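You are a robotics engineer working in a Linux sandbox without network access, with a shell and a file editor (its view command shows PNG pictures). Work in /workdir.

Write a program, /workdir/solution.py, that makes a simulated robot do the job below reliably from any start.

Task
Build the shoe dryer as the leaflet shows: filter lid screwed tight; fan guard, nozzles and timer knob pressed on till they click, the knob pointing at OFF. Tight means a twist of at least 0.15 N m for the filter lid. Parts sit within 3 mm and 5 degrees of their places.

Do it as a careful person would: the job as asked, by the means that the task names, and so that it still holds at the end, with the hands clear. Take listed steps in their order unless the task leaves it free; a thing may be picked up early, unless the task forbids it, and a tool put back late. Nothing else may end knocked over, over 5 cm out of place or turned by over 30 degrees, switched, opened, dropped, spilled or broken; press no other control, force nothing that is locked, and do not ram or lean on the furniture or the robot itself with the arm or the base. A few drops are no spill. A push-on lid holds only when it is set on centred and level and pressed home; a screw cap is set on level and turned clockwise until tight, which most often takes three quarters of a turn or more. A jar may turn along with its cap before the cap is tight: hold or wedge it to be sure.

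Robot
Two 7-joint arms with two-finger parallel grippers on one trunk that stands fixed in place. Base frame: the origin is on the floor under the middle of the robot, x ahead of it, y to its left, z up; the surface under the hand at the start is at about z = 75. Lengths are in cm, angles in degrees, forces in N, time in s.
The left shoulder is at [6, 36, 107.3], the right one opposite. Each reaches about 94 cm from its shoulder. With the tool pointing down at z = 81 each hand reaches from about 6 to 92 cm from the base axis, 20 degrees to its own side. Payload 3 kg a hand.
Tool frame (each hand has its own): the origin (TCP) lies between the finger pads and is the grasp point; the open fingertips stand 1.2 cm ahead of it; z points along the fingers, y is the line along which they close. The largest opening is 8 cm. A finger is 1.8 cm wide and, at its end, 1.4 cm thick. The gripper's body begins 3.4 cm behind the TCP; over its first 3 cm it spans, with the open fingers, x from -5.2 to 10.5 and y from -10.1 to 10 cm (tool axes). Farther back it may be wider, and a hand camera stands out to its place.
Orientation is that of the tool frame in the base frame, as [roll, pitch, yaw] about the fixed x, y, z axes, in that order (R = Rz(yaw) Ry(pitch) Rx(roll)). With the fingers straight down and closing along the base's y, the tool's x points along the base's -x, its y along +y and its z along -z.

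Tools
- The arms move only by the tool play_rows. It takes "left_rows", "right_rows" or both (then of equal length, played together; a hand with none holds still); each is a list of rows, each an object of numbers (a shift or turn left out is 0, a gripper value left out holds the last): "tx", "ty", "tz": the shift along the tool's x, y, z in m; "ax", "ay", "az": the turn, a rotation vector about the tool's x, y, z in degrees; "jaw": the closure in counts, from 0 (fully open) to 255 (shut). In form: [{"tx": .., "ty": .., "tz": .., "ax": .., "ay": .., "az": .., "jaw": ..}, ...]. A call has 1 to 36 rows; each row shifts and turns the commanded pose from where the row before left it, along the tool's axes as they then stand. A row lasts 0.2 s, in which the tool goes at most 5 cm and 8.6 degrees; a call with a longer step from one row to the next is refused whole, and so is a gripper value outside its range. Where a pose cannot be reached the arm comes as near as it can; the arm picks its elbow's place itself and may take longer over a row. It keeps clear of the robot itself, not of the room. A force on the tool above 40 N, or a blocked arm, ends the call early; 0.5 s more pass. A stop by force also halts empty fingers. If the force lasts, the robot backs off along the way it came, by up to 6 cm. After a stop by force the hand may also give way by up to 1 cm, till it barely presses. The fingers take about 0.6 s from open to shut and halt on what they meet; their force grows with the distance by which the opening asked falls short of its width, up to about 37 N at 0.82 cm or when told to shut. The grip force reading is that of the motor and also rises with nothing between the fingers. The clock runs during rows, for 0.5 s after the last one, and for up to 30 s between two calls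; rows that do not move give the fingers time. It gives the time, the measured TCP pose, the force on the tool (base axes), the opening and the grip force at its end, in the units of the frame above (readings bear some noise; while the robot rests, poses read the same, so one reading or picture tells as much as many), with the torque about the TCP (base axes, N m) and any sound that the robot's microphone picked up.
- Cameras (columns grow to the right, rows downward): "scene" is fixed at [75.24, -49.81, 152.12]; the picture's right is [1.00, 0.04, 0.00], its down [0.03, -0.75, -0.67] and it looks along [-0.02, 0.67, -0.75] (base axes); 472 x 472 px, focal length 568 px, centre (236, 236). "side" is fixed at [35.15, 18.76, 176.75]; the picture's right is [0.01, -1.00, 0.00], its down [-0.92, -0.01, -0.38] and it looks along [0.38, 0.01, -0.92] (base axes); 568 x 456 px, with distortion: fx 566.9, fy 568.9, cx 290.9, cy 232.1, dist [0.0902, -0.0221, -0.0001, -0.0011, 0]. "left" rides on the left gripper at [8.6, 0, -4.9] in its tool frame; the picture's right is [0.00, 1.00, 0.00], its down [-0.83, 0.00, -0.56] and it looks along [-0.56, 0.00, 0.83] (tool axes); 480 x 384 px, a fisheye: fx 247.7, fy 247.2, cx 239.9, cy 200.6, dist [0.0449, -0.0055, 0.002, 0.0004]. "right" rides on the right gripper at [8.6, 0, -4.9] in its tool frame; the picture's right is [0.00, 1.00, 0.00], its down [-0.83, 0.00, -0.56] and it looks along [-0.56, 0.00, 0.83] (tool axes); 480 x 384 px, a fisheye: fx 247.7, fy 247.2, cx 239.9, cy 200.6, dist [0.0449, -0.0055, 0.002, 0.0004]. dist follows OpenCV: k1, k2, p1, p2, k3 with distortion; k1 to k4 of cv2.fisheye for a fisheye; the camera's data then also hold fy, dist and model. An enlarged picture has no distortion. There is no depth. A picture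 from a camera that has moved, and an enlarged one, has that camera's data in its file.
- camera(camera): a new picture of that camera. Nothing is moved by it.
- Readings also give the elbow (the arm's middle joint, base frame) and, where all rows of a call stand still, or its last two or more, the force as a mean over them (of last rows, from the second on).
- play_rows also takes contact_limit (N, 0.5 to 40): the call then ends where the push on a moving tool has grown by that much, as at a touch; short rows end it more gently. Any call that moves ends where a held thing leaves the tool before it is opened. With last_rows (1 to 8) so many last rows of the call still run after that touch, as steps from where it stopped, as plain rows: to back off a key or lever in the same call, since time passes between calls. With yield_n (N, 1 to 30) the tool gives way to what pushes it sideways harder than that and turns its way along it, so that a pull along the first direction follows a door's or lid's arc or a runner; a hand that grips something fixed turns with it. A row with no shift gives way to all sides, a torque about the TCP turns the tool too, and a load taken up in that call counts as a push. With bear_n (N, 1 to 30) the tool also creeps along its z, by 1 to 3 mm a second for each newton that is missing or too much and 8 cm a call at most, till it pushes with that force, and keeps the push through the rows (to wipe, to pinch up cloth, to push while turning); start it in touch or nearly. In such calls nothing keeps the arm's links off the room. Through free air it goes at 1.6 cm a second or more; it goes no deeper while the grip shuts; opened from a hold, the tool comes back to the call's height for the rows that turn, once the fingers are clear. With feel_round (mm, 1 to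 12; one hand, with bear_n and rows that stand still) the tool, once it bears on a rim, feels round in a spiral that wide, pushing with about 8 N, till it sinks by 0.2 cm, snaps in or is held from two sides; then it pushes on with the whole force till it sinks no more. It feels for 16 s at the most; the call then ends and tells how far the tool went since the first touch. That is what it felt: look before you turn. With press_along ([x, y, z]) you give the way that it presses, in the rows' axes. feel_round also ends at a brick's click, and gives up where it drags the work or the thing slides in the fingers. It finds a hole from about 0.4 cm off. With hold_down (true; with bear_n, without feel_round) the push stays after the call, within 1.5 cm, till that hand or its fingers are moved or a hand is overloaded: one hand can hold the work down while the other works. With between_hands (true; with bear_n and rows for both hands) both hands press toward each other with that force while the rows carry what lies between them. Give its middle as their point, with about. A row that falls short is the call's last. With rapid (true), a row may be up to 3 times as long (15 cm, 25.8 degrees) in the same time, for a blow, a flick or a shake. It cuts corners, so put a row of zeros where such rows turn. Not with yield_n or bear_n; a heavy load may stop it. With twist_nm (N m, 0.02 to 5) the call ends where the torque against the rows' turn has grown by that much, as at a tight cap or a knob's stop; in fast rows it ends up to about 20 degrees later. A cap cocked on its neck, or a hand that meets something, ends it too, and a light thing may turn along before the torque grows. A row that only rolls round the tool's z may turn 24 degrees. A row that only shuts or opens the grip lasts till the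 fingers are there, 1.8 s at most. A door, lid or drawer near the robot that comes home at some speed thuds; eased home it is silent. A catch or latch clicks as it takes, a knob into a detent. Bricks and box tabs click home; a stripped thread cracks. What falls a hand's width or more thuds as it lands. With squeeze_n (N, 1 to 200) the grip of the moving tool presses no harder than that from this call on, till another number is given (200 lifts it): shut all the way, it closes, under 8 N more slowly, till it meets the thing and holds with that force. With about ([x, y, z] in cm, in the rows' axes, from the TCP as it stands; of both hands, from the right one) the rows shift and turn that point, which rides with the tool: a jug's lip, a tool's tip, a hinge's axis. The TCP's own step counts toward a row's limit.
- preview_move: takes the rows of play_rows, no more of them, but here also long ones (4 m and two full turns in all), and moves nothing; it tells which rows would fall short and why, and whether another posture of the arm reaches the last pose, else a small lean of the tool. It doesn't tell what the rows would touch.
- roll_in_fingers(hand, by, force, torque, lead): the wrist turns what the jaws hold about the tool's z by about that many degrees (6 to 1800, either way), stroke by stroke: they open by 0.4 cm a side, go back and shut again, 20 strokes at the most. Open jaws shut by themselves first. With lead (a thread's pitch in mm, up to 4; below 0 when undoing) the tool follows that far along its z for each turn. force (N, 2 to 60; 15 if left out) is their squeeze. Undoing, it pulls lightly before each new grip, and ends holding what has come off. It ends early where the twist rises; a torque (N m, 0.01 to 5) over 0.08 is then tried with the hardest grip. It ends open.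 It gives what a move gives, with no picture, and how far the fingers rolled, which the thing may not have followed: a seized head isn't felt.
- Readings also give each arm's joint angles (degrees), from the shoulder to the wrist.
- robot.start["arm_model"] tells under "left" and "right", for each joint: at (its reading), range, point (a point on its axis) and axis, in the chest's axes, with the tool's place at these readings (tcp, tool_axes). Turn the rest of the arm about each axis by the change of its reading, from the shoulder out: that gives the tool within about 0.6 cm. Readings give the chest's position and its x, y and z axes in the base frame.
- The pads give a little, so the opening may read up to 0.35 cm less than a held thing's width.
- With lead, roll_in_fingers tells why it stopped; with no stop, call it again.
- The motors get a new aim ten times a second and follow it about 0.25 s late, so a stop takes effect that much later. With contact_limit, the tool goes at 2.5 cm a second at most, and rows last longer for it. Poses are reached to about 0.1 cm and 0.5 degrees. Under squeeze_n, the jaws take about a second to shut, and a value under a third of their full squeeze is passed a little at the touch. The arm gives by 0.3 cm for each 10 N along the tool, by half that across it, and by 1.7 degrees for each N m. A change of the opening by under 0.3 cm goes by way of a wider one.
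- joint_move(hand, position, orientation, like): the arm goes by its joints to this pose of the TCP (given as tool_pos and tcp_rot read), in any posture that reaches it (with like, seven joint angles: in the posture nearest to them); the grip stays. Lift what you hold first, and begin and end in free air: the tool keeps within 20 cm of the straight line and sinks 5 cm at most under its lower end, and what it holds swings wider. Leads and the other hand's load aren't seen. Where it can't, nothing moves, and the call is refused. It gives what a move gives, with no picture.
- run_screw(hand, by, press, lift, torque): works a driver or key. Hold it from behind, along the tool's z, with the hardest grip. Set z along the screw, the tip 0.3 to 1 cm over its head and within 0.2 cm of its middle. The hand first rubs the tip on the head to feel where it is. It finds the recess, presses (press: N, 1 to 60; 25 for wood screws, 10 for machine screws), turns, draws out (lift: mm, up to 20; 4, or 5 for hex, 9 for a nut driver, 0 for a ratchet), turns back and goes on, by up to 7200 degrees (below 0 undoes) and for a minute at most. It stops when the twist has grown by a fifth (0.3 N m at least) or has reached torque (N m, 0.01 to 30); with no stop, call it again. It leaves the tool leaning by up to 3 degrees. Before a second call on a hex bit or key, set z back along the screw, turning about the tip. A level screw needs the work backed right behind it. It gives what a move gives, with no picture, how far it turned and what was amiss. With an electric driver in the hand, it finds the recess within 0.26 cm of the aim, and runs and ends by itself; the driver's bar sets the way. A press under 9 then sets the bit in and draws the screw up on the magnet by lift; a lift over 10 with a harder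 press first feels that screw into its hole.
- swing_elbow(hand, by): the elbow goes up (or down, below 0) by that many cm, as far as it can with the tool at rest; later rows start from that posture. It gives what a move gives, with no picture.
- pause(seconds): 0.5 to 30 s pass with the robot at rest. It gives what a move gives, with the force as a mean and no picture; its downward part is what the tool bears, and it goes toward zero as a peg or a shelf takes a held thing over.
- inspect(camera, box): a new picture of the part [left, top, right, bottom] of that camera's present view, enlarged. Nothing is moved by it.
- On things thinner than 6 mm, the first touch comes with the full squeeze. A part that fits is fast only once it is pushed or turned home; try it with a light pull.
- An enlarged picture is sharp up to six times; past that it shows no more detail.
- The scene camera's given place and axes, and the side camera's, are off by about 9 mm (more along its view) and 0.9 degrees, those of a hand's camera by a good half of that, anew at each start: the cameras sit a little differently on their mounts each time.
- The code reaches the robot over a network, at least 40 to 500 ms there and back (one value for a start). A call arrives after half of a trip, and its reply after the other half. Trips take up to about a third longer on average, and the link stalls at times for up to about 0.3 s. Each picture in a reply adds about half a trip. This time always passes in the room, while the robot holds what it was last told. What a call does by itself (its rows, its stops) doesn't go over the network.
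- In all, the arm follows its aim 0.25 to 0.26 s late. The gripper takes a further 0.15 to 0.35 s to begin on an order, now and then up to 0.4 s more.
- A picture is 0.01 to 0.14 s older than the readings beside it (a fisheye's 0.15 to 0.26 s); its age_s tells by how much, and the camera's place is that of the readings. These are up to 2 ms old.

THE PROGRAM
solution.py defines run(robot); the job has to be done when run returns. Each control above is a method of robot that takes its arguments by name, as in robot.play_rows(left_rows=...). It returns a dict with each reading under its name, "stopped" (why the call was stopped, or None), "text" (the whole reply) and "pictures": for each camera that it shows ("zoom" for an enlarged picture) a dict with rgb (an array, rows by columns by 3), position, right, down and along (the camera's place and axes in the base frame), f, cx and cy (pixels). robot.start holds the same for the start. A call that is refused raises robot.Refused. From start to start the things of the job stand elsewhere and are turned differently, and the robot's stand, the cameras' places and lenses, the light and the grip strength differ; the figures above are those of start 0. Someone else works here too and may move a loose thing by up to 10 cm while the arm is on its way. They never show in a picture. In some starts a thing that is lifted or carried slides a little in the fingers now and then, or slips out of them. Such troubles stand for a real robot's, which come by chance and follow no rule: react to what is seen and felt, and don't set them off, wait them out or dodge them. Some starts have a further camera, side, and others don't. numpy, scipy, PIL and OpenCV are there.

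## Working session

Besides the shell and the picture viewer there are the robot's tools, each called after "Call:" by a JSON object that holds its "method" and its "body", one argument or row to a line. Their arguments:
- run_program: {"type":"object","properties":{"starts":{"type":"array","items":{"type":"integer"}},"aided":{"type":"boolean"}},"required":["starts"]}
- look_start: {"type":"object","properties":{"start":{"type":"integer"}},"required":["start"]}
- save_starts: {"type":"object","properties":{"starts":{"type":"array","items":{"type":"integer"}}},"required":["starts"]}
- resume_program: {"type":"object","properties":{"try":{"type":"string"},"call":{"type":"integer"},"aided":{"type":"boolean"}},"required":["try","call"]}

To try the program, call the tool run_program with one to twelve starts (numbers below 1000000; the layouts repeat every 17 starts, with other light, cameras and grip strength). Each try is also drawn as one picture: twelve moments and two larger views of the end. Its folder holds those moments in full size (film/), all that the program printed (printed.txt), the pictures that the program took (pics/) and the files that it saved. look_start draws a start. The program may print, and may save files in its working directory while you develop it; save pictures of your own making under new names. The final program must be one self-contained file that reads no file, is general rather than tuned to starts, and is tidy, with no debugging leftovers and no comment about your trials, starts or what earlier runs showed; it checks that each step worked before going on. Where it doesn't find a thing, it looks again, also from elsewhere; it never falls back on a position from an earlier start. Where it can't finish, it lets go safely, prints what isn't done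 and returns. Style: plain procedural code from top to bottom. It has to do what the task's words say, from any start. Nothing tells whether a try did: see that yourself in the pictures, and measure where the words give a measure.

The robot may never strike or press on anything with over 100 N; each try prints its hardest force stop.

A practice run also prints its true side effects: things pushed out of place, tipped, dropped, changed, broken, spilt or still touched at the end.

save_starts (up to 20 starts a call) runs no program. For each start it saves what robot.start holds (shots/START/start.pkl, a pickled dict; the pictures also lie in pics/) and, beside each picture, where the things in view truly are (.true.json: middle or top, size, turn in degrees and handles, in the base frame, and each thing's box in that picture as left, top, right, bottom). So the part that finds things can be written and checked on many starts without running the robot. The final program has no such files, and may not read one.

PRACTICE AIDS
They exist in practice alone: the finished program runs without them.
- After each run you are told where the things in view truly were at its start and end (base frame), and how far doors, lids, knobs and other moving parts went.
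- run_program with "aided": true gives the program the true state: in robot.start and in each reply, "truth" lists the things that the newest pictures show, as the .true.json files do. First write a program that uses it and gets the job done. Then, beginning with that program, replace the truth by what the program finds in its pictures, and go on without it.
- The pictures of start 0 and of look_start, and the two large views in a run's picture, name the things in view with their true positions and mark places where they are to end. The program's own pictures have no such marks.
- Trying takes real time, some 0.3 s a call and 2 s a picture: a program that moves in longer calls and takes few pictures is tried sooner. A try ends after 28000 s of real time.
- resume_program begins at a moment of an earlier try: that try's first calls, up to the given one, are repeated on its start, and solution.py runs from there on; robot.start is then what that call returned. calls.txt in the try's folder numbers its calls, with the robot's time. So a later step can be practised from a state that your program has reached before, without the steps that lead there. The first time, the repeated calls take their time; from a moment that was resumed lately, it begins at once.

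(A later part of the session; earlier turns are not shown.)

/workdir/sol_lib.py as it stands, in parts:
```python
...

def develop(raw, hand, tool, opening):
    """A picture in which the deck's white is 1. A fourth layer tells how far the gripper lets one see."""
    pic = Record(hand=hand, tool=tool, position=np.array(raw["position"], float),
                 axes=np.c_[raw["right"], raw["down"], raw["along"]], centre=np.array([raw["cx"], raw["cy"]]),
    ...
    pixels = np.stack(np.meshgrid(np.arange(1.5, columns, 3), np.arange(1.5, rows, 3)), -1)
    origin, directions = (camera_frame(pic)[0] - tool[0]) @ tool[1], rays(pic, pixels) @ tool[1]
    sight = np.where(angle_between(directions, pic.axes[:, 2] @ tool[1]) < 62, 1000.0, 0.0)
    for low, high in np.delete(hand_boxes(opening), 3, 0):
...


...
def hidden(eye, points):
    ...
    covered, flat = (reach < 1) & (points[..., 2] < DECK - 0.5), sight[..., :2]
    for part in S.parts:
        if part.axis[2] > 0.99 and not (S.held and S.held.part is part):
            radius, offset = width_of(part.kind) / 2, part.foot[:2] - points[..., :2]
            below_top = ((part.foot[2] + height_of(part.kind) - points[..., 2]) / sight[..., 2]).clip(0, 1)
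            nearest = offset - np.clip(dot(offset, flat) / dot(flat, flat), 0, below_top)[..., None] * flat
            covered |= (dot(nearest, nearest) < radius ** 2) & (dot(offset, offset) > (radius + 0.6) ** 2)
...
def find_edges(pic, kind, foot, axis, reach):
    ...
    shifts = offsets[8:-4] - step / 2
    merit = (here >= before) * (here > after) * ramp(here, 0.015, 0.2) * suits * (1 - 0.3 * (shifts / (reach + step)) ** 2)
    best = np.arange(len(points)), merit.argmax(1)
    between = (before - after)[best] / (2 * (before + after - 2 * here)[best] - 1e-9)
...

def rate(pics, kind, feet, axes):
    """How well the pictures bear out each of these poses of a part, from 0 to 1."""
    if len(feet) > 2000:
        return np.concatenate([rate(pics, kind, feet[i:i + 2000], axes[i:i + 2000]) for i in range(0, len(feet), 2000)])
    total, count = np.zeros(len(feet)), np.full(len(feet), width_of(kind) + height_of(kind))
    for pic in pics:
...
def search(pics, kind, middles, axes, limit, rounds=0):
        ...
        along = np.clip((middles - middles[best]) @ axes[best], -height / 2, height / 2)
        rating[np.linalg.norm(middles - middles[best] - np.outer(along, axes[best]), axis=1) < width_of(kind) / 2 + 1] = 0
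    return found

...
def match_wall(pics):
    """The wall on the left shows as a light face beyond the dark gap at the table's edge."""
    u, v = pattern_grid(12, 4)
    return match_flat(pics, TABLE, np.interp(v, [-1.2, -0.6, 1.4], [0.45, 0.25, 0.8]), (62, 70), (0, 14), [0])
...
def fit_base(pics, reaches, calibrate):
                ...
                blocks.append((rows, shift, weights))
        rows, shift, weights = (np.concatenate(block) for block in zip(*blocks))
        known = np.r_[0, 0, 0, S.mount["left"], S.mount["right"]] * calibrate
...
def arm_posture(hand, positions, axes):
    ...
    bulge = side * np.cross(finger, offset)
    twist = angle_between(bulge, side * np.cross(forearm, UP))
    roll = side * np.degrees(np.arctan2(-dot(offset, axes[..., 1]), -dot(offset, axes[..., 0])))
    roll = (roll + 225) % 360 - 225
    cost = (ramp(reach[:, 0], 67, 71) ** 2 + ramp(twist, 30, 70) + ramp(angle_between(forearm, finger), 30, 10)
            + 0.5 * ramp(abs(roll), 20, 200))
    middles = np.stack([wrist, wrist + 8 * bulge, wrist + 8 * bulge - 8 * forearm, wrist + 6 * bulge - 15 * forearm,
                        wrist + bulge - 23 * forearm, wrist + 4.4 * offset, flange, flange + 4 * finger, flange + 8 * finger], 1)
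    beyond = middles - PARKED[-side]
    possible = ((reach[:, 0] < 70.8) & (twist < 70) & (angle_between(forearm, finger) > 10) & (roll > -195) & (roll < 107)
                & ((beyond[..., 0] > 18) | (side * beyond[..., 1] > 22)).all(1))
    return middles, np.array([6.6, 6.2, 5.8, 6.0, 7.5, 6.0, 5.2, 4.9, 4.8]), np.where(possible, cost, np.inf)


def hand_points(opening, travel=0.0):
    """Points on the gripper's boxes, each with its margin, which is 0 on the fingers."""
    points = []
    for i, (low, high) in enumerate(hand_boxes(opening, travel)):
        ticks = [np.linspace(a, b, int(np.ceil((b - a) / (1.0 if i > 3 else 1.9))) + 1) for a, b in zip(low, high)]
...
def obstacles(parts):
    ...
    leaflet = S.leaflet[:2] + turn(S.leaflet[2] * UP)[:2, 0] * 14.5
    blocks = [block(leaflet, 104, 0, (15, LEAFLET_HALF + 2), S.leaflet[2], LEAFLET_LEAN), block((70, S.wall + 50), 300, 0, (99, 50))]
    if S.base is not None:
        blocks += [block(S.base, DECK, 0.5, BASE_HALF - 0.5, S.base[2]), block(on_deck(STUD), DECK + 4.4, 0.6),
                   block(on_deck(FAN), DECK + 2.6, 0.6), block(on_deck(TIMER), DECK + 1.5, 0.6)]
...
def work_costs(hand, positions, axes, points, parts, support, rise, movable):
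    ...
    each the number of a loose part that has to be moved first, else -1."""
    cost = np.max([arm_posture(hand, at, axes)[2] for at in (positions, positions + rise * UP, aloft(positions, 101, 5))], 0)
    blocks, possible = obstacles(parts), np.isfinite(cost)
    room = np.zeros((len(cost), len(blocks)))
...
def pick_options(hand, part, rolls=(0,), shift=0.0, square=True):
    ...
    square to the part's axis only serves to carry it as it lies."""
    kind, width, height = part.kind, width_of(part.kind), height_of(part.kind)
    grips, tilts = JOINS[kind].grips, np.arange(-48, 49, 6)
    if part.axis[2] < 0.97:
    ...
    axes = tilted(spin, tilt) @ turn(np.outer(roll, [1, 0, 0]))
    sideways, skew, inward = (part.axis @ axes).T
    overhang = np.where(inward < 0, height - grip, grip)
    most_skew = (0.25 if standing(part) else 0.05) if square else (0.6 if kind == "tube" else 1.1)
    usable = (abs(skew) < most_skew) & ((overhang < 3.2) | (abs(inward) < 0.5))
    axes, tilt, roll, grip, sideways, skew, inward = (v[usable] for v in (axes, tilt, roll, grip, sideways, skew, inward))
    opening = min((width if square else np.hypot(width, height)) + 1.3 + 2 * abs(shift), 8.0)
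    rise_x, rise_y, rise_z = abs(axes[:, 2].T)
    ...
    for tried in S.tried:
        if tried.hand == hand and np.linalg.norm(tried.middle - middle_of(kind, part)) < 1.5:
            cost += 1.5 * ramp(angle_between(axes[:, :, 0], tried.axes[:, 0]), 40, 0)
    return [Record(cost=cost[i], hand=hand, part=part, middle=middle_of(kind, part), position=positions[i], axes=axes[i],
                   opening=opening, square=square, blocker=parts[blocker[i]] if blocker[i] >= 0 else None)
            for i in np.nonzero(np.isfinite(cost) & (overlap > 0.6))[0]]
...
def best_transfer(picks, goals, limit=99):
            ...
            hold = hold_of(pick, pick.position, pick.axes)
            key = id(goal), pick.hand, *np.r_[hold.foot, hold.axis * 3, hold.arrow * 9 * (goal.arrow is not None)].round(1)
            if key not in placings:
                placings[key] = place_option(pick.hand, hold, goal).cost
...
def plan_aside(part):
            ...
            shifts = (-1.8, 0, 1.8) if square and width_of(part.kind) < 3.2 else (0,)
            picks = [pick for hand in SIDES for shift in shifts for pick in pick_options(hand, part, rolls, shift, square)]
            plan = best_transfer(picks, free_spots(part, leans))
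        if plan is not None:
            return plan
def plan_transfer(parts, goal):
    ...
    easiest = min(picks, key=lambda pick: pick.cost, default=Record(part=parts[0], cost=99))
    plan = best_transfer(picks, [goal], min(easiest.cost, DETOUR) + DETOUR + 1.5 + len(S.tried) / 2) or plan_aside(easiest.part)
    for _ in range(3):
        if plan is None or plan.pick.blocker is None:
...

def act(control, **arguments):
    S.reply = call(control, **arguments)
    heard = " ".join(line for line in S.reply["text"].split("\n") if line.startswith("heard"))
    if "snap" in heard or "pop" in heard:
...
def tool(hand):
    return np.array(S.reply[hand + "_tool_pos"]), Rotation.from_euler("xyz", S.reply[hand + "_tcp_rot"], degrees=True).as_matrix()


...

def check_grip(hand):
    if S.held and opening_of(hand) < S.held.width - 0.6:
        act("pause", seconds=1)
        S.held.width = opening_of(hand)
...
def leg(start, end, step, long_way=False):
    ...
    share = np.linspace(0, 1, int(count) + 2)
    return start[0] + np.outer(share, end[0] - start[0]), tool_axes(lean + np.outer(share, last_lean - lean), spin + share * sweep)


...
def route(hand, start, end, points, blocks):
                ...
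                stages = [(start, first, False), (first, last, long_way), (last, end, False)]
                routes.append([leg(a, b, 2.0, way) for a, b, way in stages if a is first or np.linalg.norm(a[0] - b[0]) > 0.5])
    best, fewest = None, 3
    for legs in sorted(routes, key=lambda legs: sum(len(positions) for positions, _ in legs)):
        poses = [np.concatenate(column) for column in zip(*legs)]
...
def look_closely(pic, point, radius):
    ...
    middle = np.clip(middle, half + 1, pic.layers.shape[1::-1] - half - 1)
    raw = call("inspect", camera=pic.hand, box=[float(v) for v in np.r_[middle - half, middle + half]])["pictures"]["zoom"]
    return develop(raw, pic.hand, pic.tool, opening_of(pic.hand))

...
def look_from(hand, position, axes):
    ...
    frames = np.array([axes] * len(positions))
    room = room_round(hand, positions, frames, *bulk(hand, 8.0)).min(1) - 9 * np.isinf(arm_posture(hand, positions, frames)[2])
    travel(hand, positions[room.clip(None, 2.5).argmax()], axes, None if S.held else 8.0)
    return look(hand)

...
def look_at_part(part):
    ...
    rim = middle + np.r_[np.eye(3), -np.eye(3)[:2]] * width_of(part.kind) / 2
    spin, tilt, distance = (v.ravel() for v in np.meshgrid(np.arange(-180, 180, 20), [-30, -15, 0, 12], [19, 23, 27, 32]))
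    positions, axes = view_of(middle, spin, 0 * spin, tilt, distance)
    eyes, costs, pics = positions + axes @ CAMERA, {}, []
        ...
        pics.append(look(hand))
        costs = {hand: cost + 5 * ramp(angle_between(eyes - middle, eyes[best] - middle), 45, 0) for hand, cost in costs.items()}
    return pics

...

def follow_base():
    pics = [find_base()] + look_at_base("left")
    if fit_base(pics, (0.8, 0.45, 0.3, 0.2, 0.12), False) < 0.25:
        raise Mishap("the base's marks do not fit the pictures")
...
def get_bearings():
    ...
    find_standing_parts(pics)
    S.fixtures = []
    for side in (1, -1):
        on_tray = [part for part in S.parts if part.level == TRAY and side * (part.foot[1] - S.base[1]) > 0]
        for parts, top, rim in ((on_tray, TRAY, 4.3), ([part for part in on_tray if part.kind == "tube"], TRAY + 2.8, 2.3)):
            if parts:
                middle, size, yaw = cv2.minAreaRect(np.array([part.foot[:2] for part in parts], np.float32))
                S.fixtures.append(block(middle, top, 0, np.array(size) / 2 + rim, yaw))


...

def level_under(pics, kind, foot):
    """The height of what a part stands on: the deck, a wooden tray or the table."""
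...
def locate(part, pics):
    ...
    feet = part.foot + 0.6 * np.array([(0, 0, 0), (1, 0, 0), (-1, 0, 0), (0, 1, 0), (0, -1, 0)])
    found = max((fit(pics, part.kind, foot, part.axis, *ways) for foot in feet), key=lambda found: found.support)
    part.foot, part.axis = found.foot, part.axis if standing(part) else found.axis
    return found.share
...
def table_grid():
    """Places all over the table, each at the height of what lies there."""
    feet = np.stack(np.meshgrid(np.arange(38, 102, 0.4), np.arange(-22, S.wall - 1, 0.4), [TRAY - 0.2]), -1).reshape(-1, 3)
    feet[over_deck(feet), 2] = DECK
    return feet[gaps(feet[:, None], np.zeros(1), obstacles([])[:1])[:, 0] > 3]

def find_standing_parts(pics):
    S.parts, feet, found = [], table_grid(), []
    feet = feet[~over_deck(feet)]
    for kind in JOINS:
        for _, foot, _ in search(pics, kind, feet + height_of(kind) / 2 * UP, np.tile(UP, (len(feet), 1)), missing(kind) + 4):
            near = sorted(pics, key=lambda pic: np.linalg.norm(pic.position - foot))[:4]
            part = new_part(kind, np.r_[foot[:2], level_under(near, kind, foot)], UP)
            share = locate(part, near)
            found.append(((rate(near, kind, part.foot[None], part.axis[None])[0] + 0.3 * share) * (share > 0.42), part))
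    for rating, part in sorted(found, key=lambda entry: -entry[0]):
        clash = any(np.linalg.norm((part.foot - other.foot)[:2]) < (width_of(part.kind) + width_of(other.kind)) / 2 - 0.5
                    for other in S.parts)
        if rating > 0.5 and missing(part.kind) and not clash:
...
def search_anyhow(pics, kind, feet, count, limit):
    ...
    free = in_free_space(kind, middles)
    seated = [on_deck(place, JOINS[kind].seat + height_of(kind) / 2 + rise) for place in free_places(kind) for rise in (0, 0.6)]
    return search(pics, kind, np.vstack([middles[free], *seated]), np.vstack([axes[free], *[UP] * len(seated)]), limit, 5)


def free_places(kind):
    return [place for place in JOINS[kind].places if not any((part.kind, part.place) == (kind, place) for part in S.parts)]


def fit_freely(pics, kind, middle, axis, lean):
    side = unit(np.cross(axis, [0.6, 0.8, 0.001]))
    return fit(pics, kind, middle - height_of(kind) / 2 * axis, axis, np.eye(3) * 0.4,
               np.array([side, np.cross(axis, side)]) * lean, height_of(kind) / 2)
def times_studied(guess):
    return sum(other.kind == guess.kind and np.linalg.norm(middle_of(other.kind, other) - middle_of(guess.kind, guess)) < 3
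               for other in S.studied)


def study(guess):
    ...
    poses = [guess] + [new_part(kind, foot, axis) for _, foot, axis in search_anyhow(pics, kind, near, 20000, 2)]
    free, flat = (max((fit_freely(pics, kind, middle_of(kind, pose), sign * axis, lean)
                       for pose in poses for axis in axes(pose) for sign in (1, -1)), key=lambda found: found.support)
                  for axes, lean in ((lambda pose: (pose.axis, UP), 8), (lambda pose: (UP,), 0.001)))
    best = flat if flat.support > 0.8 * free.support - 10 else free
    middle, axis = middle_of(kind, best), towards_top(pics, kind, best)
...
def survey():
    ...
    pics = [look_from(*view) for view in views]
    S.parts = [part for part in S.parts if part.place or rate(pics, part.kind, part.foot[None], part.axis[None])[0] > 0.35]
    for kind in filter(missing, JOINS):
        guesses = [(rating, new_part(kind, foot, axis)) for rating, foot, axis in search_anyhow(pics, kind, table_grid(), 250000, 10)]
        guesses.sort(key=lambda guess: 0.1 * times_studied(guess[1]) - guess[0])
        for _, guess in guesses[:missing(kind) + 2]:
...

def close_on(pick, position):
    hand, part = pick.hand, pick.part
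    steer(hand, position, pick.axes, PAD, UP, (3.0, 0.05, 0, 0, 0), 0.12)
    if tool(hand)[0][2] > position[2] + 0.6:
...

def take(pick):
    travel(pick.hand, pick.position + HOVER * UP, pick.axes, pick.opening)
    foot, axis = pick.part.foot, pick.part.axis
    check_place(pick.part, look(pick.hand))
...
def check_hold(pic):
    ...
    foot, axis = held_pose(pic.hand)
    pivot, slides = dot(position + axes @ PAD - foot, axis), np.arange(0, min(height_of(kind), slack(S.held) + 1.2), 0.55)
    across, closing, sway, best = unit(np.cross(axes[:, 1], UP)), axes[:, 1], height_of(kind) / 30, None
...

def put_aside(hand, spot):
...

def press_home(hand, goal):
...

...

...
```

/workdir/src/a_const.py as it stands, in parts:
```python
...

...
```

```bash
cd /workdir; cp -r src tmp/src_v6; cat > tmp/sub.py <<'E'
def sub(p,pairs):
    s=open(p).read()
    for a,b in pairs:
        assert s.count(a)==1,(p,a,s.count(a))
        s=s.replace(a,b)
    open(p,'w').write(s)
E
python3 - <<'E'
import sys; sys.path.insert(0,'tmp')
from sub import sub
sub('src/b_vision.py',[
('''    merit = (here >= before) * (here > after) * ramp(here, 0.015, 0.2) * suits * (1 - 0.3 * (shifts / (reach + step)) ** 2)
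''','''    nearness = 1 - 0.3 * (shifts / (reach + step)) ** 2
    merit = (here >= before) * (here > after) * ramp(here, 0.015, 0.2) * suits * nearness
'''),
('''        rating[np.linalg.norm(middles - middles[best] - np.outer(along, axes[best]), axis=1) < width_of(kind) / 2 + 1] = 0
''','''        apart = np.linalg.norm(middles - middles[best] - np.outer(along, axes[best]), axis=1)
        rating[apart < width_of(kind) / 2 + 1] = 0
'''),
('''        return np.concatenate([rate(pics, kind, feet[i:i + 2000], axes[i:i + 2000]) for i in range(0, len(feet), 2000)])
''','''        batches = [slice(first, first + 2000) for first in range(0, len(feet), 2000)]
        return np.concatenate([rate(pics, kind, feet[batch], axes[batch]) for batch in batches])
'''),
])
sub('src/c_plan.py',[
('''                        wrist + bulge - 23 * forearm, wrist + 4.4 * offset, flange, flange + 4 * finger, flange + 8 * finger], 1)
''','''                        wrist + bulge - 23 * forearm, wrist + 4.4 * offset,
                        flange, flange + 4 * finger, flange + 8 * finger], 1)
'''),
('''    possible = ((reach[:, 0] < 70.8) & (twist < 70) & (angle_between(forearm, finger) > 10) & (roll > -195) & (roll < 107)
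                & ((beyond[..., 0] > 18) | (side * beyond[..., 1] > 22)).all(1))
''','''    possible = ((reach[:, 0] < 70.8) & (twist < 70) & (bend > 10) & (roll > -195) & (roll < 107)
                & ((beyond[..., 0] > 18) | (side * beyond[..., 1] > 22)).all(1))
'''),
('''    cost = (ramp(reach[:, 0], 67, 71) ** 2 + ramp(twist, 30, 70) + ramp(angle_between(forearm, finger), 30, 10)
            + 0.5 * ramp(abs(roll), 20, 200))
''','''    cost = ramp(reach[:, 0], 67, 71) ** 2 + ramp(twist, 30, 70) + ramp(bend, 30, 10) + ramp(abs(roll), 20, 200) / 2
'''),
('''    twist = angle_between(bulge, side * np.cross(forearm, UP))
''','''    twist, bend = angle_between(bulge, side * np.cross(forearm, UP)), angle_between(forearm, finger)
'''),
('''S.leaflet[2], LEAFLET_LEAN), block((70, S.wall + 50), 300, 0, (99, 50))]
''','''S.leaflet[2], LEAFLET_LEAN),
              block((70, S.wall + 50), 300, 0, (99, 50))]
'''),
('''    cost = np.max([arm_posture(hand, at, axes)[2] for at in (positions, positions + rise * UP, aloft(positions, 101, 5))], 0)
''','''    stages = positions, positions + rise * UP, aloft(positions, 101, 5)
    cost = np.max([arm_posture(hand, stage, axes)[2] for stage in stages], 0)
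'''),
('''    sideways, skew, inward = (part.axis @ axes).T
    overhang''','''    _, skew, inward = (part.axis @ axes).T
    overhang'''),
('''    axes, tilt, roll, grip, sideways, skew, inward = (v[usable] for v in (axes, tilt, roll, grip, sideways, skew, inward))
''','''    axes, tilt, roll, grip = (values[usable] for values in (axes, tilt, roll, grip))
    sideways, skew, inward = (part.axis @ axes).T
'''),
('''    return [Record(cost=cost[i], hand=hand, part=part, middle=middle_of(kind, part), position=positions[i], axes=axes[i],
''','''    return [Record(cost=cost[i], hand=hand, part=part, middle=middle, position=positions[i], axes=axes[i],
'''),
('''np.linalg.norm(tried.middle - middle_of(kind, part)) < 1.5''','''np.linalg.norm(tried.middle - middle) < 1.5'''),
('''    kind, width, height = part.kind, width_of(part.kind), height_of(part.kind)
    grips''','''    kind, width, height, middle = part.kind, width_of(part.kind), height_of(part.kind), middle_of(part.kind, part)
    grips'''),
('''            key = id(goal), pick.hand, *np.r_[hold.foot, hold.axis * 3, hold.arrow * 9 * (goal.arrow is not None)].round(1)
''','''            manner = np.r_[hold.foot, hold.axis * 3, hold.arrow * 9 * (goal.arrow is not None)]
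            key = id(goal), pick.hand, *manner.round(1)
'''),
('''            picks = [pick for hand in SIDES for shift in shifts for pick in pick_options(hand, part, rolls, shift, square)]
''','''            picks = [pick for hand in SIDES for shift in shifts
                     for pick in pick_options(hand, part, rolls, shift, square)]
'''),
('''    plan = best_transfer(picks, [goal], min(easiest.cost, DETOUR) + DETOUR + 1.5 + len(S.tried) / 2) or plan_aside(easiest.part)
''','''    limit = min(easiest.cost, DETOUR) + DETOUR + 1.5 + len(S.tried) / 2
    plan = best_transfer(picks, [goal], limit) or plan_aside(easiest.part)
'''),
])
sub('src/d_move.py',[
('''    return np.array(S.reply[hand + "_tool_pos"]), Rotation.from_euler("xyz", S.reply[hand + "_tcp_rot"], degrees=True).as_matrix()
''','''    """The measured place and axes of a hand's tool."""
    axes = Rotation.from_euler("xyz", S.reply[hand + "_tcp_rot"], degrees=True).as_matrix()
    return np.array(S.reply[hand + "_tool_pos"]), axes
'''),
('''    return start[0] + np.outer(share, end[0] - start[0]), tool_axes(lean + np.outer(share, last_lean - lean), spin + share * sweep)
''','''    frames = tool_axes(lean + np.outer(share, last_lean - lean), spin + share * sweep)
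    return start[0] + np.outer(share, end[0] - start[0]), frames
'''),
('''                routes.append([leg(a, b, 2.0, way) for a, b, way in stages if a is first or np.linalg.norm(a[0] - b[0]) > 0.5])
''','''                routes.append([leg(a, b, 2.0, way) for a, b, way in stages
                               if a is first or np.linalg.norm(a[0] - b[0]) > 0.5])
'''),
('''def act(control, **arguments):
''','''def act(control, **arguments):
    """Runs a control, keeps its readings and notes a catch that snaps in or pops out. Tells why it stopped short."""
'''),
('''def check_grip(hand):
''','''def check_grip(hand):
    """Notices a part that has left the fingers."""
'''),
])
sub('src/e_find.py',[
('''    raw = call("inspect", camera=pic.hand, box=[float(v) for v in np.r_[middle - half, middle + half]])["pictures"]["zoom"]
''','''    box = np.r_[middle - half, middle + half].tolist()
    raw = call("inspect", camera=pic.hand, box=box)["pictures"]["zoom"]
'''),
('''    room = room_round(hand, positions, frames, *bulk(hand, 8.0)).min(1) - 9 * np.isinf(arm_posture(hand, positions, frames)[2])
''','''    room = room_round(hand, positions, frames, *bulk(hand, 8.0)).min(1)
    room -= 9 * np.isinf(arm_posture(hand, positions, frames)[2])
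'''),
('''    spin, tilt, distance = (v.ravel() for v in np.meshgrid(np.arange(-180, 180, 20), [-30, -15, 0, 12], [19, 23, 27, 32]))
''','''    spin, tilt, distance = map(np.ravel, np.meshgrid(np.arange(-180, 180, 20), [-30, -15, 0, 12], [19, 23, 27, 32]))
'''),
('''        costs = {hand: cost + 5 * ramp(angle_between(eyes - middle, eyes[best] - middle), 45, 0) for hand, cost in costs.items()}
''','''        same_side = ramp(angle_between(eyes - middle, eyes[best] - middle), 45, 0)
        costs = {hand: cost + 5 * same_side for hand, cost in costs.items()}
'''),
('''    S.fixtures = []
    for side in (1, -1):
        on_tray = [part for part in S.parts if part.level == TRAY and side * (part.foot[1] - S.base[1]) > 0]
        for parts, top, rim in ((on_tray, TRAY, 4.3), ([part for part in on_tray if part.kind == "tube"], TRAY + 2.8, 2.3)):
            if parts:
                middle, size, yaw = cv2.minAreaRect(np.array([part.foot[:2] for part in parts], np.float32))
                S.fixtures.append(block(middle, top, 0, np.array(size) / 2 + rim, yaw))
''','''    S.fixtures = trays_and_racks()


def trays_and_racks():
    """The trays on both sides of the base and the racks for the tubes, as told by the parts on them."""
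    blocks = []
    for side in (1, -1):
        on_tray = [part for part in S.parts if part.level == TRAY and side * (part.foot[1] - S.base[1]) > 0]
        in_rack = [part for part in on_tray if part.kind == "tube"]
        for parts, top, rim in ((on_tray, TRAY, 4.3), (in_rack, TRAY + 2.8, 2.3)):
            if parts:
                middle, size, yaw = cv2.minAreaRect(np.array([part.foot[:2] for part in parts], np.float32))
                blocks.append(block(middle, top, 0, np.array(size) / 2 + rim, yaw))
    return blocks
'''),
('''    feet = np.stack(np.meshgrid(np.arange(38, 102, 0.4), np.arange(-22, S.wall - 1, 0.4), [TRAY - 0.2]), -1).reshape(-1, 3)
''','''    ticks = np.arange(38, 102, 0.4), np.arange(-22, S.wall - 1, 0.4), [TRAY - 0.2]
    feet = np.stack(np.meshgrid(*ticks), -1).reshape(-1, 3)
'''),
('''def find_standing_parts(pics):
    S.parts, feet, found = [], table_grid(), []
    feet = feet[~over_deck(feet)]
    for kind in JOINS:
        for _, foot, _ in search(pics, kind, feet + height_of(kind) / 2 * UP, np.tile(UP, (len(feet), 1)), missing(kind) + 4):
''','''def find_standing_parts(pics):
    """Finds the parts that stand upright beside the base."""
    S.parts, feet, found = [], table_grid(), []
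    feet = feet[~over_deck(feet)]
    axes = np.tile(UP, (len(feet), 1))
    for kind in JOINS:
        for _, foot, _ in search(pics, kind, feet + height_of(kind) / 2 * UP, axes, missing(kind) + 4):
'''),
('''        clash = any(np.linalg.norm((part.foot - other.foot)[:2]) < (width_of(part.kind) + width_of(other.kind)) / 2 - 0.5
''','''        clash = any(2 * np.linalg.norm((part.foot - other.foot)[:2]) < width_of(part.kind) + width_of(other.kind) - 1
'''),
('''    seated = [on_deck(place, JOINS[kind].seat + height_of(kind) / 2 + rise) for place in free_places(kind) for rise in (0, 0.6)]
    return search(pics, kind, np.vstack([middles[free], *seated]), np.vstack([axes[free], *[UP] * len(seated)]), limit, 5)
''','''    seated = [on_deck(place, JOINS[kind].seat + height_of(kind) / 2 + rise)
              for place in free_places(kind) for rise in (0, 0.6)]
    middles, axes = np.vstack([middles[free], *seated]), np.vstack([axes[free], *[UP] * len(seated)])
    return search(pics, kind, middles, axes, limit, 5)
'''),
('''    return [place for place in JOINS[kind].places if not any((part.kind, part.place) == (kind, place) for part in S.parts)]
''','''    taken = [part.place for part in S.parts if part.kind == kind]
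    return [place for place in JOINS[kind].places if place not in taken]
'''),
('''    return sum(other.kind == guess.kind and np.linalg.norm(middle_of(other.kind, other) - middle_of(guess.kind, guess)) < 3
               for other in S.studied)
''','''    middles = [middle_of(other.kind, other) for other in S.studied if other.kind == guess.kind]
    return sum(np.linalg.norm(middle - middle_of(guess.kind, guess)) < 3 for middle in middles)
'''),
('''    S.parts = [part for part in S.parts if part.place or rate(pics, part.kind, part.foot[None], part.axis[None])[0] > 0.35]
''','''    S.parts = [part for part in S.parts if part.place or rating_of(part, pics) > 0.35]
'''),
('''            found.append(((rate(near, kind, part.foot[None], part.axis[None])[0] + 0.3 * share) * (share > 0.42), part))
''','''            found.append(((rating_of(part, near) + 0.3 * share) * (share > 0.42), part))
'''),
('''def level_under(pics, kind, foot):''','''def rating_of(part, pics):
    return rate(pics, part.kind, part.foot[None], part.axis[None])[0]


def level_under(pics, kind, foot):'''),
('''        guesses = [(rating, new_part(kind, foot, axis)) for rating, foot, axis in search_anyhow(pics, kind, table_grid(), 250000, 10)]
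''','''        found = search_anyhow(pics, kind, table_grid(), 250000, 10)
        guesses = [(rating, new_part(kind, foot, axis)) for rating, foot, axis in found]
'''),
])
sub('src/f_job.py',[
('''    pivot, slides = dot(position + axes @ PAD - foot, axis), np.arange(0, min(height_of(kind), slack(S.held) + 1.2), 0.55)
''','''    pivot = dot(position + axes @ PAD - foot, axis)
    slides = np.arange(0, min(height_of(kind), slack(S.held) + 1.2), 0.55)
'''),
('''        found = max((fit([pic], kind, foot + pivot * (axis - tipped) - slide * UP, tipped, *ways, pivot, 0.4)
                     for slide in slides for tipped in turn(np.outer(tips, closing)) @ axis), key=lambda found: found.support)
''','''        found = best_fit(fit([pic], kind, foot + pivot * (axis - tipped) - slide * UP, tipped, *ways, pivot, 0.4)
                         for slide in slides for tipped in turn(np.outer(tips, closing)) @ axis)
'''),
('''        costs = [place_option(hand, S.held, spot).cost + abs(spot.leans[0] - polar) / 20 + (spot.leans[0] == polar) for spot in spots]
''','''        costs = [place_option(hand, S.held, spot).cost + abs(spot.leans[0] - polar) / 20 + (spot.leans[0] == polar)
                 for spot in spots]
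'''),
('''    for part in S.parts:
        for place in free_places(kind):
            seat = on_deck(place, JOINS[kind].seat)
            if part.kind == kind != "lid" and not JOINS[kind].clicks and part.axis[2] > 0.99 and np.linalg.norm(part.foot - seat) < 0.4:
''','''    if kind == "lid" or JOINS[kind].clicks:
        return
    for part in S.parts:
        for place in free_places(kind):
            seat = on_deck(place, JOINS[kind].seat)
            if part.kind == kind and part.axis[2] > 0.99 and np.linalg.norm(part.foot - seat) < 0.4:
'''),
('''    S.shoulder = {hand: np.add(robot.start["arm_model"][hand]["point"][0], robot.start["chest position"]) for hand in SIDES}
''','''    chest = np.array(robot.start["chest position"])
    S.shoulder = {hand: chest + robot.start["arm_model"][hand]["point"][0] for hand in SIDES}
'''),
('''def close_on(pick, position):
''','''def close_on(pick, position):
    """Goes down round a part and grips it. The opening tells whether it is between the pads."""
'''),
('''def take(pick):
''','''def take(pick):
    """Looks at a part from just above it, and grips it where it is now."""
'''),
('''def put_aside(hand, spot):
''','''def put_aside(hand, spot):
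    """Sets the held part down on the table and checks that it stays."""
'''),
('''def press_home(hand, goal):
''','''def press_home(hand, goal):
    """Pushes the held part down till it clicks or, if it has no catch, bears on its seat."""
'''),
('''def transfer(plan, goal):
''','''def transfer(plan, goal):
    """Takes a part and either fits it or, where the plan says so, sets it aside."""
'''),
('''def persist(action):
''','''def persist(action):
    """Gives an action three attempts."""
'''),
])
sub('src/b_vision.py',[('''def rate(pics, kind, feet, axes):''','''def best_fit(fits):
    return max(fits, key=lambda found: found.support)


def rate(pics, kind, feet, axes):''')])
sub('src/e_find.py',[
('''    found = max((fit(pics, part.kind, foot, part.axis, *ways) for foot in feet), key=lambda found: found.support)
''','''    found = best_fit(fit(pics, part.kind, foot, part.axis, *ways) for foot in feet)
'''),
('''    free, flat = (max((fit_freely(pics, kind, middle_of(kind, pose), sign * axis, lean)
                       for pose in poses for axis in axes(pose) for sign in (1, -1)), key=lambda found: found.support)
                  for axes, lean in ((lambda pose: (pose.axis, UP), 8), (lambda pose: (UP,), 0.001)))
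''','''    free = best_fit(fit_freely(pics, kind, middle_of(kind, pose), axis, 8)
                    for pose in poses for axis in (pose.axis, -pose.axis, UP, -UP))
    flat = best_fit(fit_freely(pics, kind, middle_of(kind, pose), axis, 0.001) for pose in poses for axis in (UP, -UP))
'''),
('''def fit_freely(pics, kind, middle, axis, lean):
''','''def fit_freely(pics, kind, middle, axis, lean):
    """Fits a part that may be off in any direction and lean by about so many degrees."""
'''),
('''def follow_base():
''','''def follow_base():
    """Measures the base's place anew."""
'''),
])
E
python3 build.py dev; awk 'length>120 {print FILENAME":"FNR": "$0}' src/*.py; python3 - <<'E'
import ast,re,builtins
src=open('/workdir/sol_lib.py').read(); t=ast.parse(src)
names=[n.name for n in t.body if isinstance(n,(ast.FunctionDef,ast.ClassDef))]+[x.id for n in t.body if isinstance(n,ast.Assign) for tg in n.targets for x in ast.walk(tg) if isinstance(x,ast.Name)]
print('unused',[n for n in names if len(re.findall(r'\b'+n+r'\b',src))<2])
glob=set(names)|set(dir(builtins))|{'np','cv2','Rotation','Record'}
for f in t.body:
    if isinstance(f,ast.FunctionDef):
        st={x.id for x in ast.walk(f) if isinstance(x,ast.Name) and isinstance(x.ctx,ast.Store)}|{a.arg for x in ast.walk(f) if isinstance(x,ast.arguments) for a in x.args+[y for y in (x.vararg,x.kwarg) if y]}|{h.name for h in ast.walk(f) if isinstance(h,ast.ExceptHandler)}
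        ld={x.id for x in ast.walk(f) if isinstance(x,ast.Name) and isinstance(x.ctx,ast.Load)}
        if ld-st-glob or st-ld-{'_'} or st&set(names): print(f.name,'undefined',ld-st-glob,'unused',st-ld-{'_'},'shadow',st&set(names))
E
```

```text
unused []
hand_boxes undefined set() unused set() shadow {'travel'}
develop undefined set() unused set() shadow {'tool'}
match_wall undefined set() unused {'u'} shadow set()
fit_base undefined set() unused set() shadow {'block'}
hand_points undefined set() unused set() shadow {'travel'}
```

```bash
cd /workdir; python3 - <<'E'
import sys; sys.path.insert(0,'tmp')
from sub import sub
sub('src/a_const.py',[('def hand_boxes(opening, travel=0.0):','def hand_boxes(opening, stroke=0.0):'),('to close by `travel`','to close by `stroke`'),('(opening - travel) / 2','(opening - stroke) / 2')])
sub('src/c_plan.py',[('def hand_points(opening, travel=0.0):','def hand_points(opening, stroke=0.0):'),('hand_boxes(opening, travel)','hand_boxes(opening, stroke)')])
sub('src/b_vision.py',[('def develop(raw, hand, tool, opening):','def develop(raw, hand, pose, opening):'),('Record(hand=hand, tool=tool,','Record(hand=hand, tool=pose,'),
('(camera_frame(pic)[0] - tool[0]) @ tool[1], rays(pic, pixels) @ tool[1]','(camera_frame(pic)[0] - pose[0]) @ pose[1], rays(pic, pixels) @ pose[1]'),('pic.axes[:, 2] @ tool[1]','pic.axes[:, 2] @ pose[1]'),
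('    u, v = pattern_grid(12, 4)','    _, v = pattern_grid(12, 4)'),('(np.concatenate(block) for block in zip(*blocks))','(np.concatenate(column) for column in zip(*blocks))')])
E
python3 build.py dev; grep -n "tool" sol_lib.py | sed -n 1,14p; cd tmp; OMP_NUM_THREADS=1 timeout 500 python3 dry.py 0 2 9 & cd /workdir/tmp; OMP_NUM_THREADS=1 python3 x1.py; OMP_NUM_THREADS=1 timeout 400 python3 dry2.py 5 10; wait
```

```text
119:    """The gripper as boxes (low corner, high corner) in the tool frame: body, wrist, plug, camera
172:    pic = Record(hand=hand, tool=pose, position=np.array(raw["position"], float),
507:def tool_axes(lean, spin):
520:    """The tool spun about the vertical and tilted towards its camera's side."""
567:    """Points on a held part in the tool frame, each with its margin, and room for it to slide down."""
628:    """The room that each tool pose leaves to each obstacle. The fingers may come close to what is
644:    """Cost of tool poses at which a part is taken or set down, coming from `rise` above, and for
707:    """A part's pose in the frame of a tool that has closed on it there."""
841:def tool(hand):
842:    """The measured place and axes of a hand's tool."""
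844:    return np.array(S.reply[hand + "_tool_pos"]), axes
873:    frames = tool_axes(lean + np.outer(share, last_lean - lean), spin + share * sweep)
879:    positions, frames = leg(tool(hand), (position, axes), step)
895:    if stopped or np.linalg.norm(tool(hand)[0] - position) > 2.5 or angle_between(tool(hand)[1].T, axes.T).max() > 12:
0 li>0 r48/-0:0.1 @-0:0.9|tu>0 r168/-30:1.3 @-30:0.0|tu>0 r12/24:0.5 @24:0.3|kn>0 r-110/-42:6.6 @-34:0.8|co>0 r-156/-6:3.1 @-6:0.0 14
OK  11 collar 0 inv [87.7 44.1 75.8] rel [ 8.2 21.8 -4.8] 185 co>180 l115/-28:6.1 @-28:0.0|co>90 l-126/20:0.7 @-62:1.6|co>0 l-72/-12:0.3 @-54:1.9|co l-0/-18:0.3 @-18:0.5 15
OK  2 wheel 0 up [63.9 29.2 81.3] rel [-8.5  1.   0.7] 360 wh l6/-0:0.2 @-0:0.0 0
2 kn>0 l150/-18:3.6 @-18:0.0 17
OK  0 guard 0 inv [58.6 36.7 76.4] rel [-17.7  17.8  -4.2] 304 gu>90 l-162/12:0.6 @-62:0.9|gu>0 l-60/-12:0.2 @-62:2.0|gu l-0/-12:0.1 @-12:0.3 10
9 tu>0 r42/12:0.1 @12:0.0|no>0 l48/-12:0.2 @-12:0.0 10
OK  16 knob 0 inv [81.2  2.7 75.9] rel [ 13.2 -18.4  -4.7] 317 tu>0 r36/6:0.0 @6:0.0|kn>90 l-17/12:5.6 @-54:1.8|kn>0 l12/-4:1.7 @-54:2.2|kn l-42/-18:0.3 @-18:0.3 35
OK  4 knob 0 inv [70.5  9.5 81.5] rel [ -3.9 -16.2   0.9] 314 kn>90 l-72/16:0.3 @-50:1.6|kn>0 l-84/4:1.0 @-46:2.2|kn l-90/-18:0.5 @-18:0.3 21
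OK  2 filter 0 up [60.5  6.8 76.5] rel [ -9.1 -21.5  -4.1] 251 fi l-84/-6:0.1 @-6:0.0 0
BAD 2 lid 0 lie [76.1 32.5 83. ] rel [3.2 5.9 2.4] 144 li>0 l-36/8:2.4 @-50:1.4|li>0 l-0/-18:0.5 @-18:0.0|li>0 l-42/-18:0.5 @-18:0.0|li>0 l42/-18:0.6 @-18:0.0|li>0 l-84/-18:1.2 @-18:0.0|li>0 l-132/18:0.9 @18:0.4|li>0 l-174/18:1.0 @18:0.4 3
OK  3 tube 3 lie [72.9  1.8 76.3] rel [  2.2 -20.   -4.3] 167 co>0 l-126/-12:1.3 @-12:0.0|tu>90L l137/-0:5.0 @-9:0.5|tu>0 l-176/24:0.9 @-66:0.0|tu l-0/-6:0.0 @-6:0.0 4
OK  11 filter 0 lie [69.  23.3 82.8] rel [-9.9  0.3  2.2] 336 fi>0 l156/8:0.5 @-50:1.8|fi l-0/-12:0.1 @-12:0.0 2
OK  16 filter 0 lie [68.5  1.6 77.2] rel [  0.7 -20.8  -3.4] 199 co>0 r-24/-6:2.0 @-6:0.0|fi>0 l21/8:5.3 @-59:1.5|fi l-0/-18:0.3 @-18:0.0 3
[(('collar', np.str_('inv'), True), 1), (('filter', np.str_('lie'), True), 2), (('filter', np.str_('up'), True), 1), (('guard', np.str_('inv'), True), 1), (('knob', np.str_('inv'), True), 2), (('lid', np.str_('lie'), False), 1), (('tube', 'lie', True), 1), (('wheel', np.str_('up'), True), 1)]
```

View /workdir/tmp/a.png

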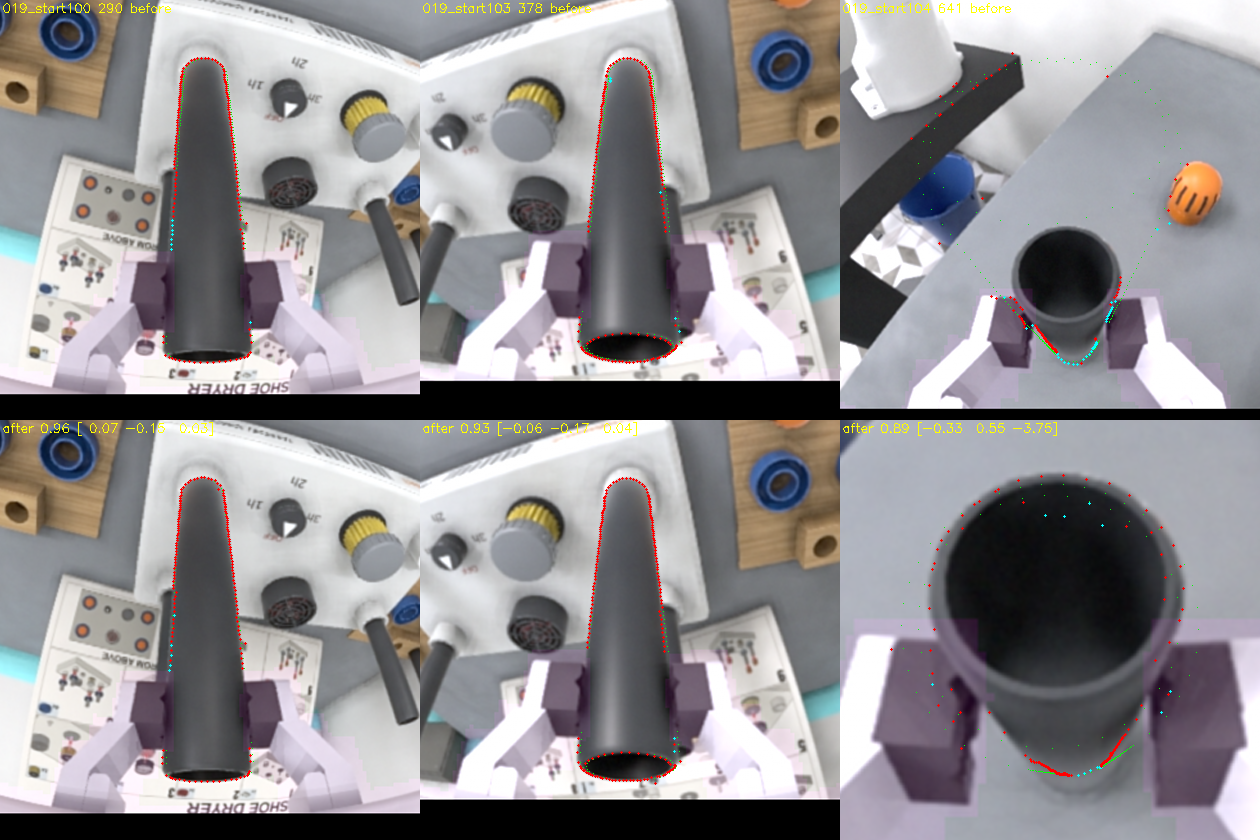

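```bash
cd /workdir/tmp; cat > x4.py <<'E'
from dry import *
layout(2)
for kk in ('wheel','guard','filter'):
    p=[p for p in S.parts if p.kind==kk][0]; p.place=JOINS[kk].places[0]; p.foot=on_deck(p.place,JOINS[kk].seat)
part=[p for p in S.parts if p.kind=='lid'][0]
print('vertical pick cost map (left / right), rows x, columns y',list(range(-12,43,6)))
for x in range(42,62,3):
    row=''
    for y in range(-12,43,6):
        part.foot=np.array([x,y,75.]); part.level=75
        for h in SIDES:
            o=[k.cost for k in pick_options(h,part) if k.axes[2,2]<-0.999 and k.blocker is None]
            row+='%4.1f'%min(o) if o else '   -'
        row+=' |'
    print(x,row)
E
OMP_NUM_THREADS=1 python3 x4.py
```

```text
vertical pick cost map (left / right), rows x, columns y [-12, -6, 0, 6, 12, 18, 24, 30, 36, 42]
42  0.2 1.1 | 0.4 0.9 | 0.7 0.7 | 0.9 0.4 | 1.1 0.2 |   - 0.1 |   -   - |   -   - |   -   - |   -   - |
45  0.1 0.9 | 0.3 0.8 | 0.6 0.6 | 0.8 0.3 | 0.9 0.1 |   - 0.1 |   -   - |   -   - |   -   - |   -   - |
48  0.1 0.8 | 0.2 0.6 | 0.4 0.4 | 0.6 0.2 | 0.8 0.1 | 0.9 0.1 | 1.0   - |   -   - |   -   - |   -   - |
51  0.1 0.7 | 0.1 0.5 | 0.3 0.3 | 0.5 0.1 | 0.7 0.1 | 0.8 0.1 | 0.9   - | 0.9   - | 1.0   - | 0.9   - |
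54  0.1 0.5 | 0.1 0.4 | 0.2 0.2 | 0.4 0.1 | 0.7 0.1 | 0.6 0.2 | 0.7   - | 0.8   - | 0.8   - | 0.8   - |
57  0.1 0.4 | 0.1 0.2 | 0.1 0.1 | 0.3 0.1 | 1.5 1.2 | 1.6 1.3 | 1.7   - | 1.8   - | 1.4   - | 0.6   - |
60  0.1 0.2 | 0.1 0.1 | 0.1 0.1 | 0.2 0.1 |   -   - |   -   - |   -   - |   -   - | 2.2   - | 1.6   - |
```

```bash
cd /workdir; python3 - <<'E'
import sys; sys.path.insert(0,'tmp')
from sub import sub
sub('src/c_plan.py',[('''    upright at which the part may be set down there, the best first."""
    feet = np.array([(x, y, TABLE) for x in range(45, 60, 3) for y in range(-12, 43, 3)])
''','''    upright at which the part may be set down there, the best first. The lid has to be taken from
    straight above, which is not possible close to the shoulder."""
    feet = np.array([(x, y, TABLE) for x in range(45, 60, 3) for y in range(-12, 43, 3)])
    if part.kind == "lid":
        feet = feet[np.linalg.norm((feet - S.shoulder["left"])[:, :2], axis=1) > 45]
''')])
E
python3 build.py dev; cd tmp; cat w10.py; cat > x5.py <<'E'
from dry import *
# lid: set down upright at random table places or inverted / lying
rng=np.random.default_rng(int(sys.argv[1]))
for s in map(int,sys.argv[2:]):
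  for mode in ('up','inv'):
    layout(s)
    for kk in ('wheel','guard','filter'):
        p=[p for p in S.parts if p.kind==kk][0]; p.place=JOINS[kk].places[0]; p.foot=on_deck(p.place,JOINS[kk].seat)
    part=[p for p in S.parts if p.kind=='lid'][0]
    xy=(rng.uniform(43,50),rng.uniform(0,40)); part.axis=UP*(1 if mode=='up' else -1); part.foot=np.r_[xy,75+1.5*(mode=='inv')]; part.level=75
    out=[]; t0=time.time(); ok=step('lid',out,[part]); print(ok,s,mode,np.round(xy),'|'.join(out),round(time.time()-t0),flush=True)
E
OMP_NUM_THREADS=1 timeout 550 python3 x5.py 1 0 2 4 6 8 10 12 14 16 > o1.txt & OMP_NUM_THREADS=1 timeout 550 python3 x5.py 2 1 3 5 7 9 11 13 15 > o2.txt; wait; cat o1.txt o2.txt
```

```text
from dry import *
for s in (15,8,13):
  for kind in ('lid','wheel','knob'):
    for xy in ((45,15),(52,36)):
        layout(s); part=[p for p in S.parts if p.kind==kind][0]; part.axis=-UP; part.foot=np.r_[xy,75+height_of(kind)]; part.level=75
        out=[]; t0=time.time(); ok=step(kind,out,[part]); print(ok,s,xy,'|'.join(out),round(time.time()-t0),flush=True)
True 0 up [47. 38.] li>0 l-0/-12:0.5 @-12:0.0|li l-30/-0:0.9 @-0:0.0 1
True 0 inv [44. 38.] li>90 l174/24:1.2 @-58:1.1|li>0 l-24/-8:0.2 @-50:1.9|li l-0/-0:0.9 @-0:0.0 9
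True 2 up [45. 17.] li l-24/-0:1.0 @-0:0.0 0
True 2 inv [49. 16.] li>90 r-12/12:0.5 @-70:4.6|li>0 r84/-8:0.1 @-50:1.9|li l-60/-0:0.4 @-0:0.0 15
True 4 up [47.  1.] li l-60/-0:0.5 @-0:0.0 0
True 4 inv [48. 22.] li>90 r96/12:0.4 @-70:5.5|li>0 l-36/-8:0.2 @-50:2.0|li l-0/-0:0.8 @-0:0.0 14
True 6 up [45. 32.] li>0 l-36/-18:0.5 @-18:0.0|li l-30/-0:0.9 @-0:0.0 1
True 6 inv [45. 18.] li>90 r120/12:0.5 @-70:4.8|li>0 l-0/-8:0.1 @-50:1.9|li l-60/-0:0.6 @-0:0.0 14
True 8 up [44. 16.] li>0 r36/-0:0.1 @-0:0.0|li l-42/-0:0.9 @-0:0.0 1
True 8 inv [44. 10.] li>180 r36/-4:0.1 @-4:0.0|li>180 r36/-4:0.1 @-4:0.0|li>90 r138/12:0.6 @-70:5.2|li>0 r-12/12:0.6 @-46:1.4|li l-48/-0:0.8 @-0:0.0 42
True 10 up [48. 11.] li l-0/-0:1.0 @-0:0.0 0
True 10 inv [46. 39.] li>90 l96/-52:4.8 @30:0.7|li>0 r12/-8:0.1 @-50:1.9|li l-60/-0:0.4 @-0:0.0 12
True 12 up [50. 29.] li l-18/-0:1.0 @-0:0.0 0
True 12 inv [47. 11.] li>180 r54/-0:0.0 @0:0.0|li>180 r36/-0:0.0 @0:0.0|li>90 r-24/12:0.5 @-70:5.0|li>0 l-12/-8:0.1 @-50:1.9|li l-48/-0:0.8 @-0:0.0 44
True 14 up [44. 39.] li>0 l-30/-18:0.5 @-18:0.0|li l-30/-0:0.9 @-0:0.0 1
True 14 inv [47.  5.] li>180 r30/-4:0.1 @-4:0.0|li>90 r144/12:0.6 @-70:5.1|li>0 r-12/-0:0.3 @-50:1.7|li l-48/-0:0.8 @-0:0.0 31
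True 16 up [47. 31.] li>0 l-6/-12:0.5 @-12:0.0|li l-42/-0:0.9 @-0:0.0 1
True 16 inv [47. 37.] li>90 l-126/24:1.2 @-58:1.2|li>0 l-72/-8:0.3 @-50:1.9|li l-48/-0:0.9 @-0:0.0 8
True 1 up [45. 12.] li l-48/-0:0.9 @-0:0.0 0
True 1 inv [49.  4.] li>180 r30/-4:0.1 @-4:0.1|li>180 l-48/-8:0.2 @-8:0.0|li>90 l-162/12:0.7 @-70:4.5|li>0 l-12/-8:0.1 @-50:1.9|li l-6/-0:0.7 @-0:0.0 46
True 3 up [47. 29.] li>0 l-12/-12:0.5 @-12:0.0|li l-42/-0:0.9 @-0:0.0 1
True 3 inv [44.  2.] li>180 r30/-8:0.2 @-8:0.0|li>180 r36/-0:0.0 @0:0.0|li>90 r-30/12:0.6 @-70:4.5|li>0 l48/-0:0.2 @-50:1.6|li l-48/-0:0.9 @-0:0.0 41
True 5 up [45. 26.] li>0 l-42/-18:0.5 @-18:0.0|li l-30/-0:0.9 @-0:0.0 0
True 5 inv [47.  6.] li>180 r30/-4:0.1 @-4:0.0|li>180 r36/-0:0.0 @0:0.0|li>90 r114/12:0.5 @-70:5.4|li>0 r-36/12:0.4 @-46:1.5|li l-42/-0:0.9 @-0:0.0 42
True 7 up [46. 27.] li>0 l-12/-12:0.5 @-12:0.0|li l-42/-0:0.9 @-0:0.0 0
True 7 inv [46. 25.] li>90 l-156/16:0.9 @-66:3.1|li>0 l-72/-8:0.4 @-50:1.9|li l-42/-0:0.9 @-0:0.0 8
True 9 up [50. 27.] li l-12/-0:1.0 @-0:0.0 0
True 9 inv [46.  7.] li>180 r30/-4:0.1 @-4:0.0|li>180 r36/-0:0.0 @0:0.0|li>90 r-30/12:0.6 @-70:5.3|li>0 r-24/12:0.3 @-46:1.5|li l-48/-0:0.9 @-0:0.0 42
True 11 up [45. 20.] li>0 r36/-0:0.1 @-0:0.0|li l-42/-0:0.9 @-0:0.0 1
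True 11 inv [49. 31.] li>90 l-132/20:1.0 @-62:2.7|li>0 l-36/-8:0.3 @-50:1.9|li l-0/-0:0.9 @-0:0.0 7
True 13 up [45. 37.] li>0 l-30/-18:0.5 @-18:0.0|li l-42/-0:0.9 @-0:0.0 1
True 13 inv [46. 28.] li>90 l-144/24:1.2 @-58:1.1|li>0 l-72/-8:0.3 @-50:1.9|li l-48/-0:0.9 @-0:0.0 8
True 15 up [44.  4.] li l-60/-0:0.7 @-0:0.0 0
True 15 inv [44. 35.] li>90 l-132/24:1.2 @-58:1.1|li>0 l-60/-8:0.3 @-50:1.9|li l-42/-0:0.9 @-0:0.0 6
```

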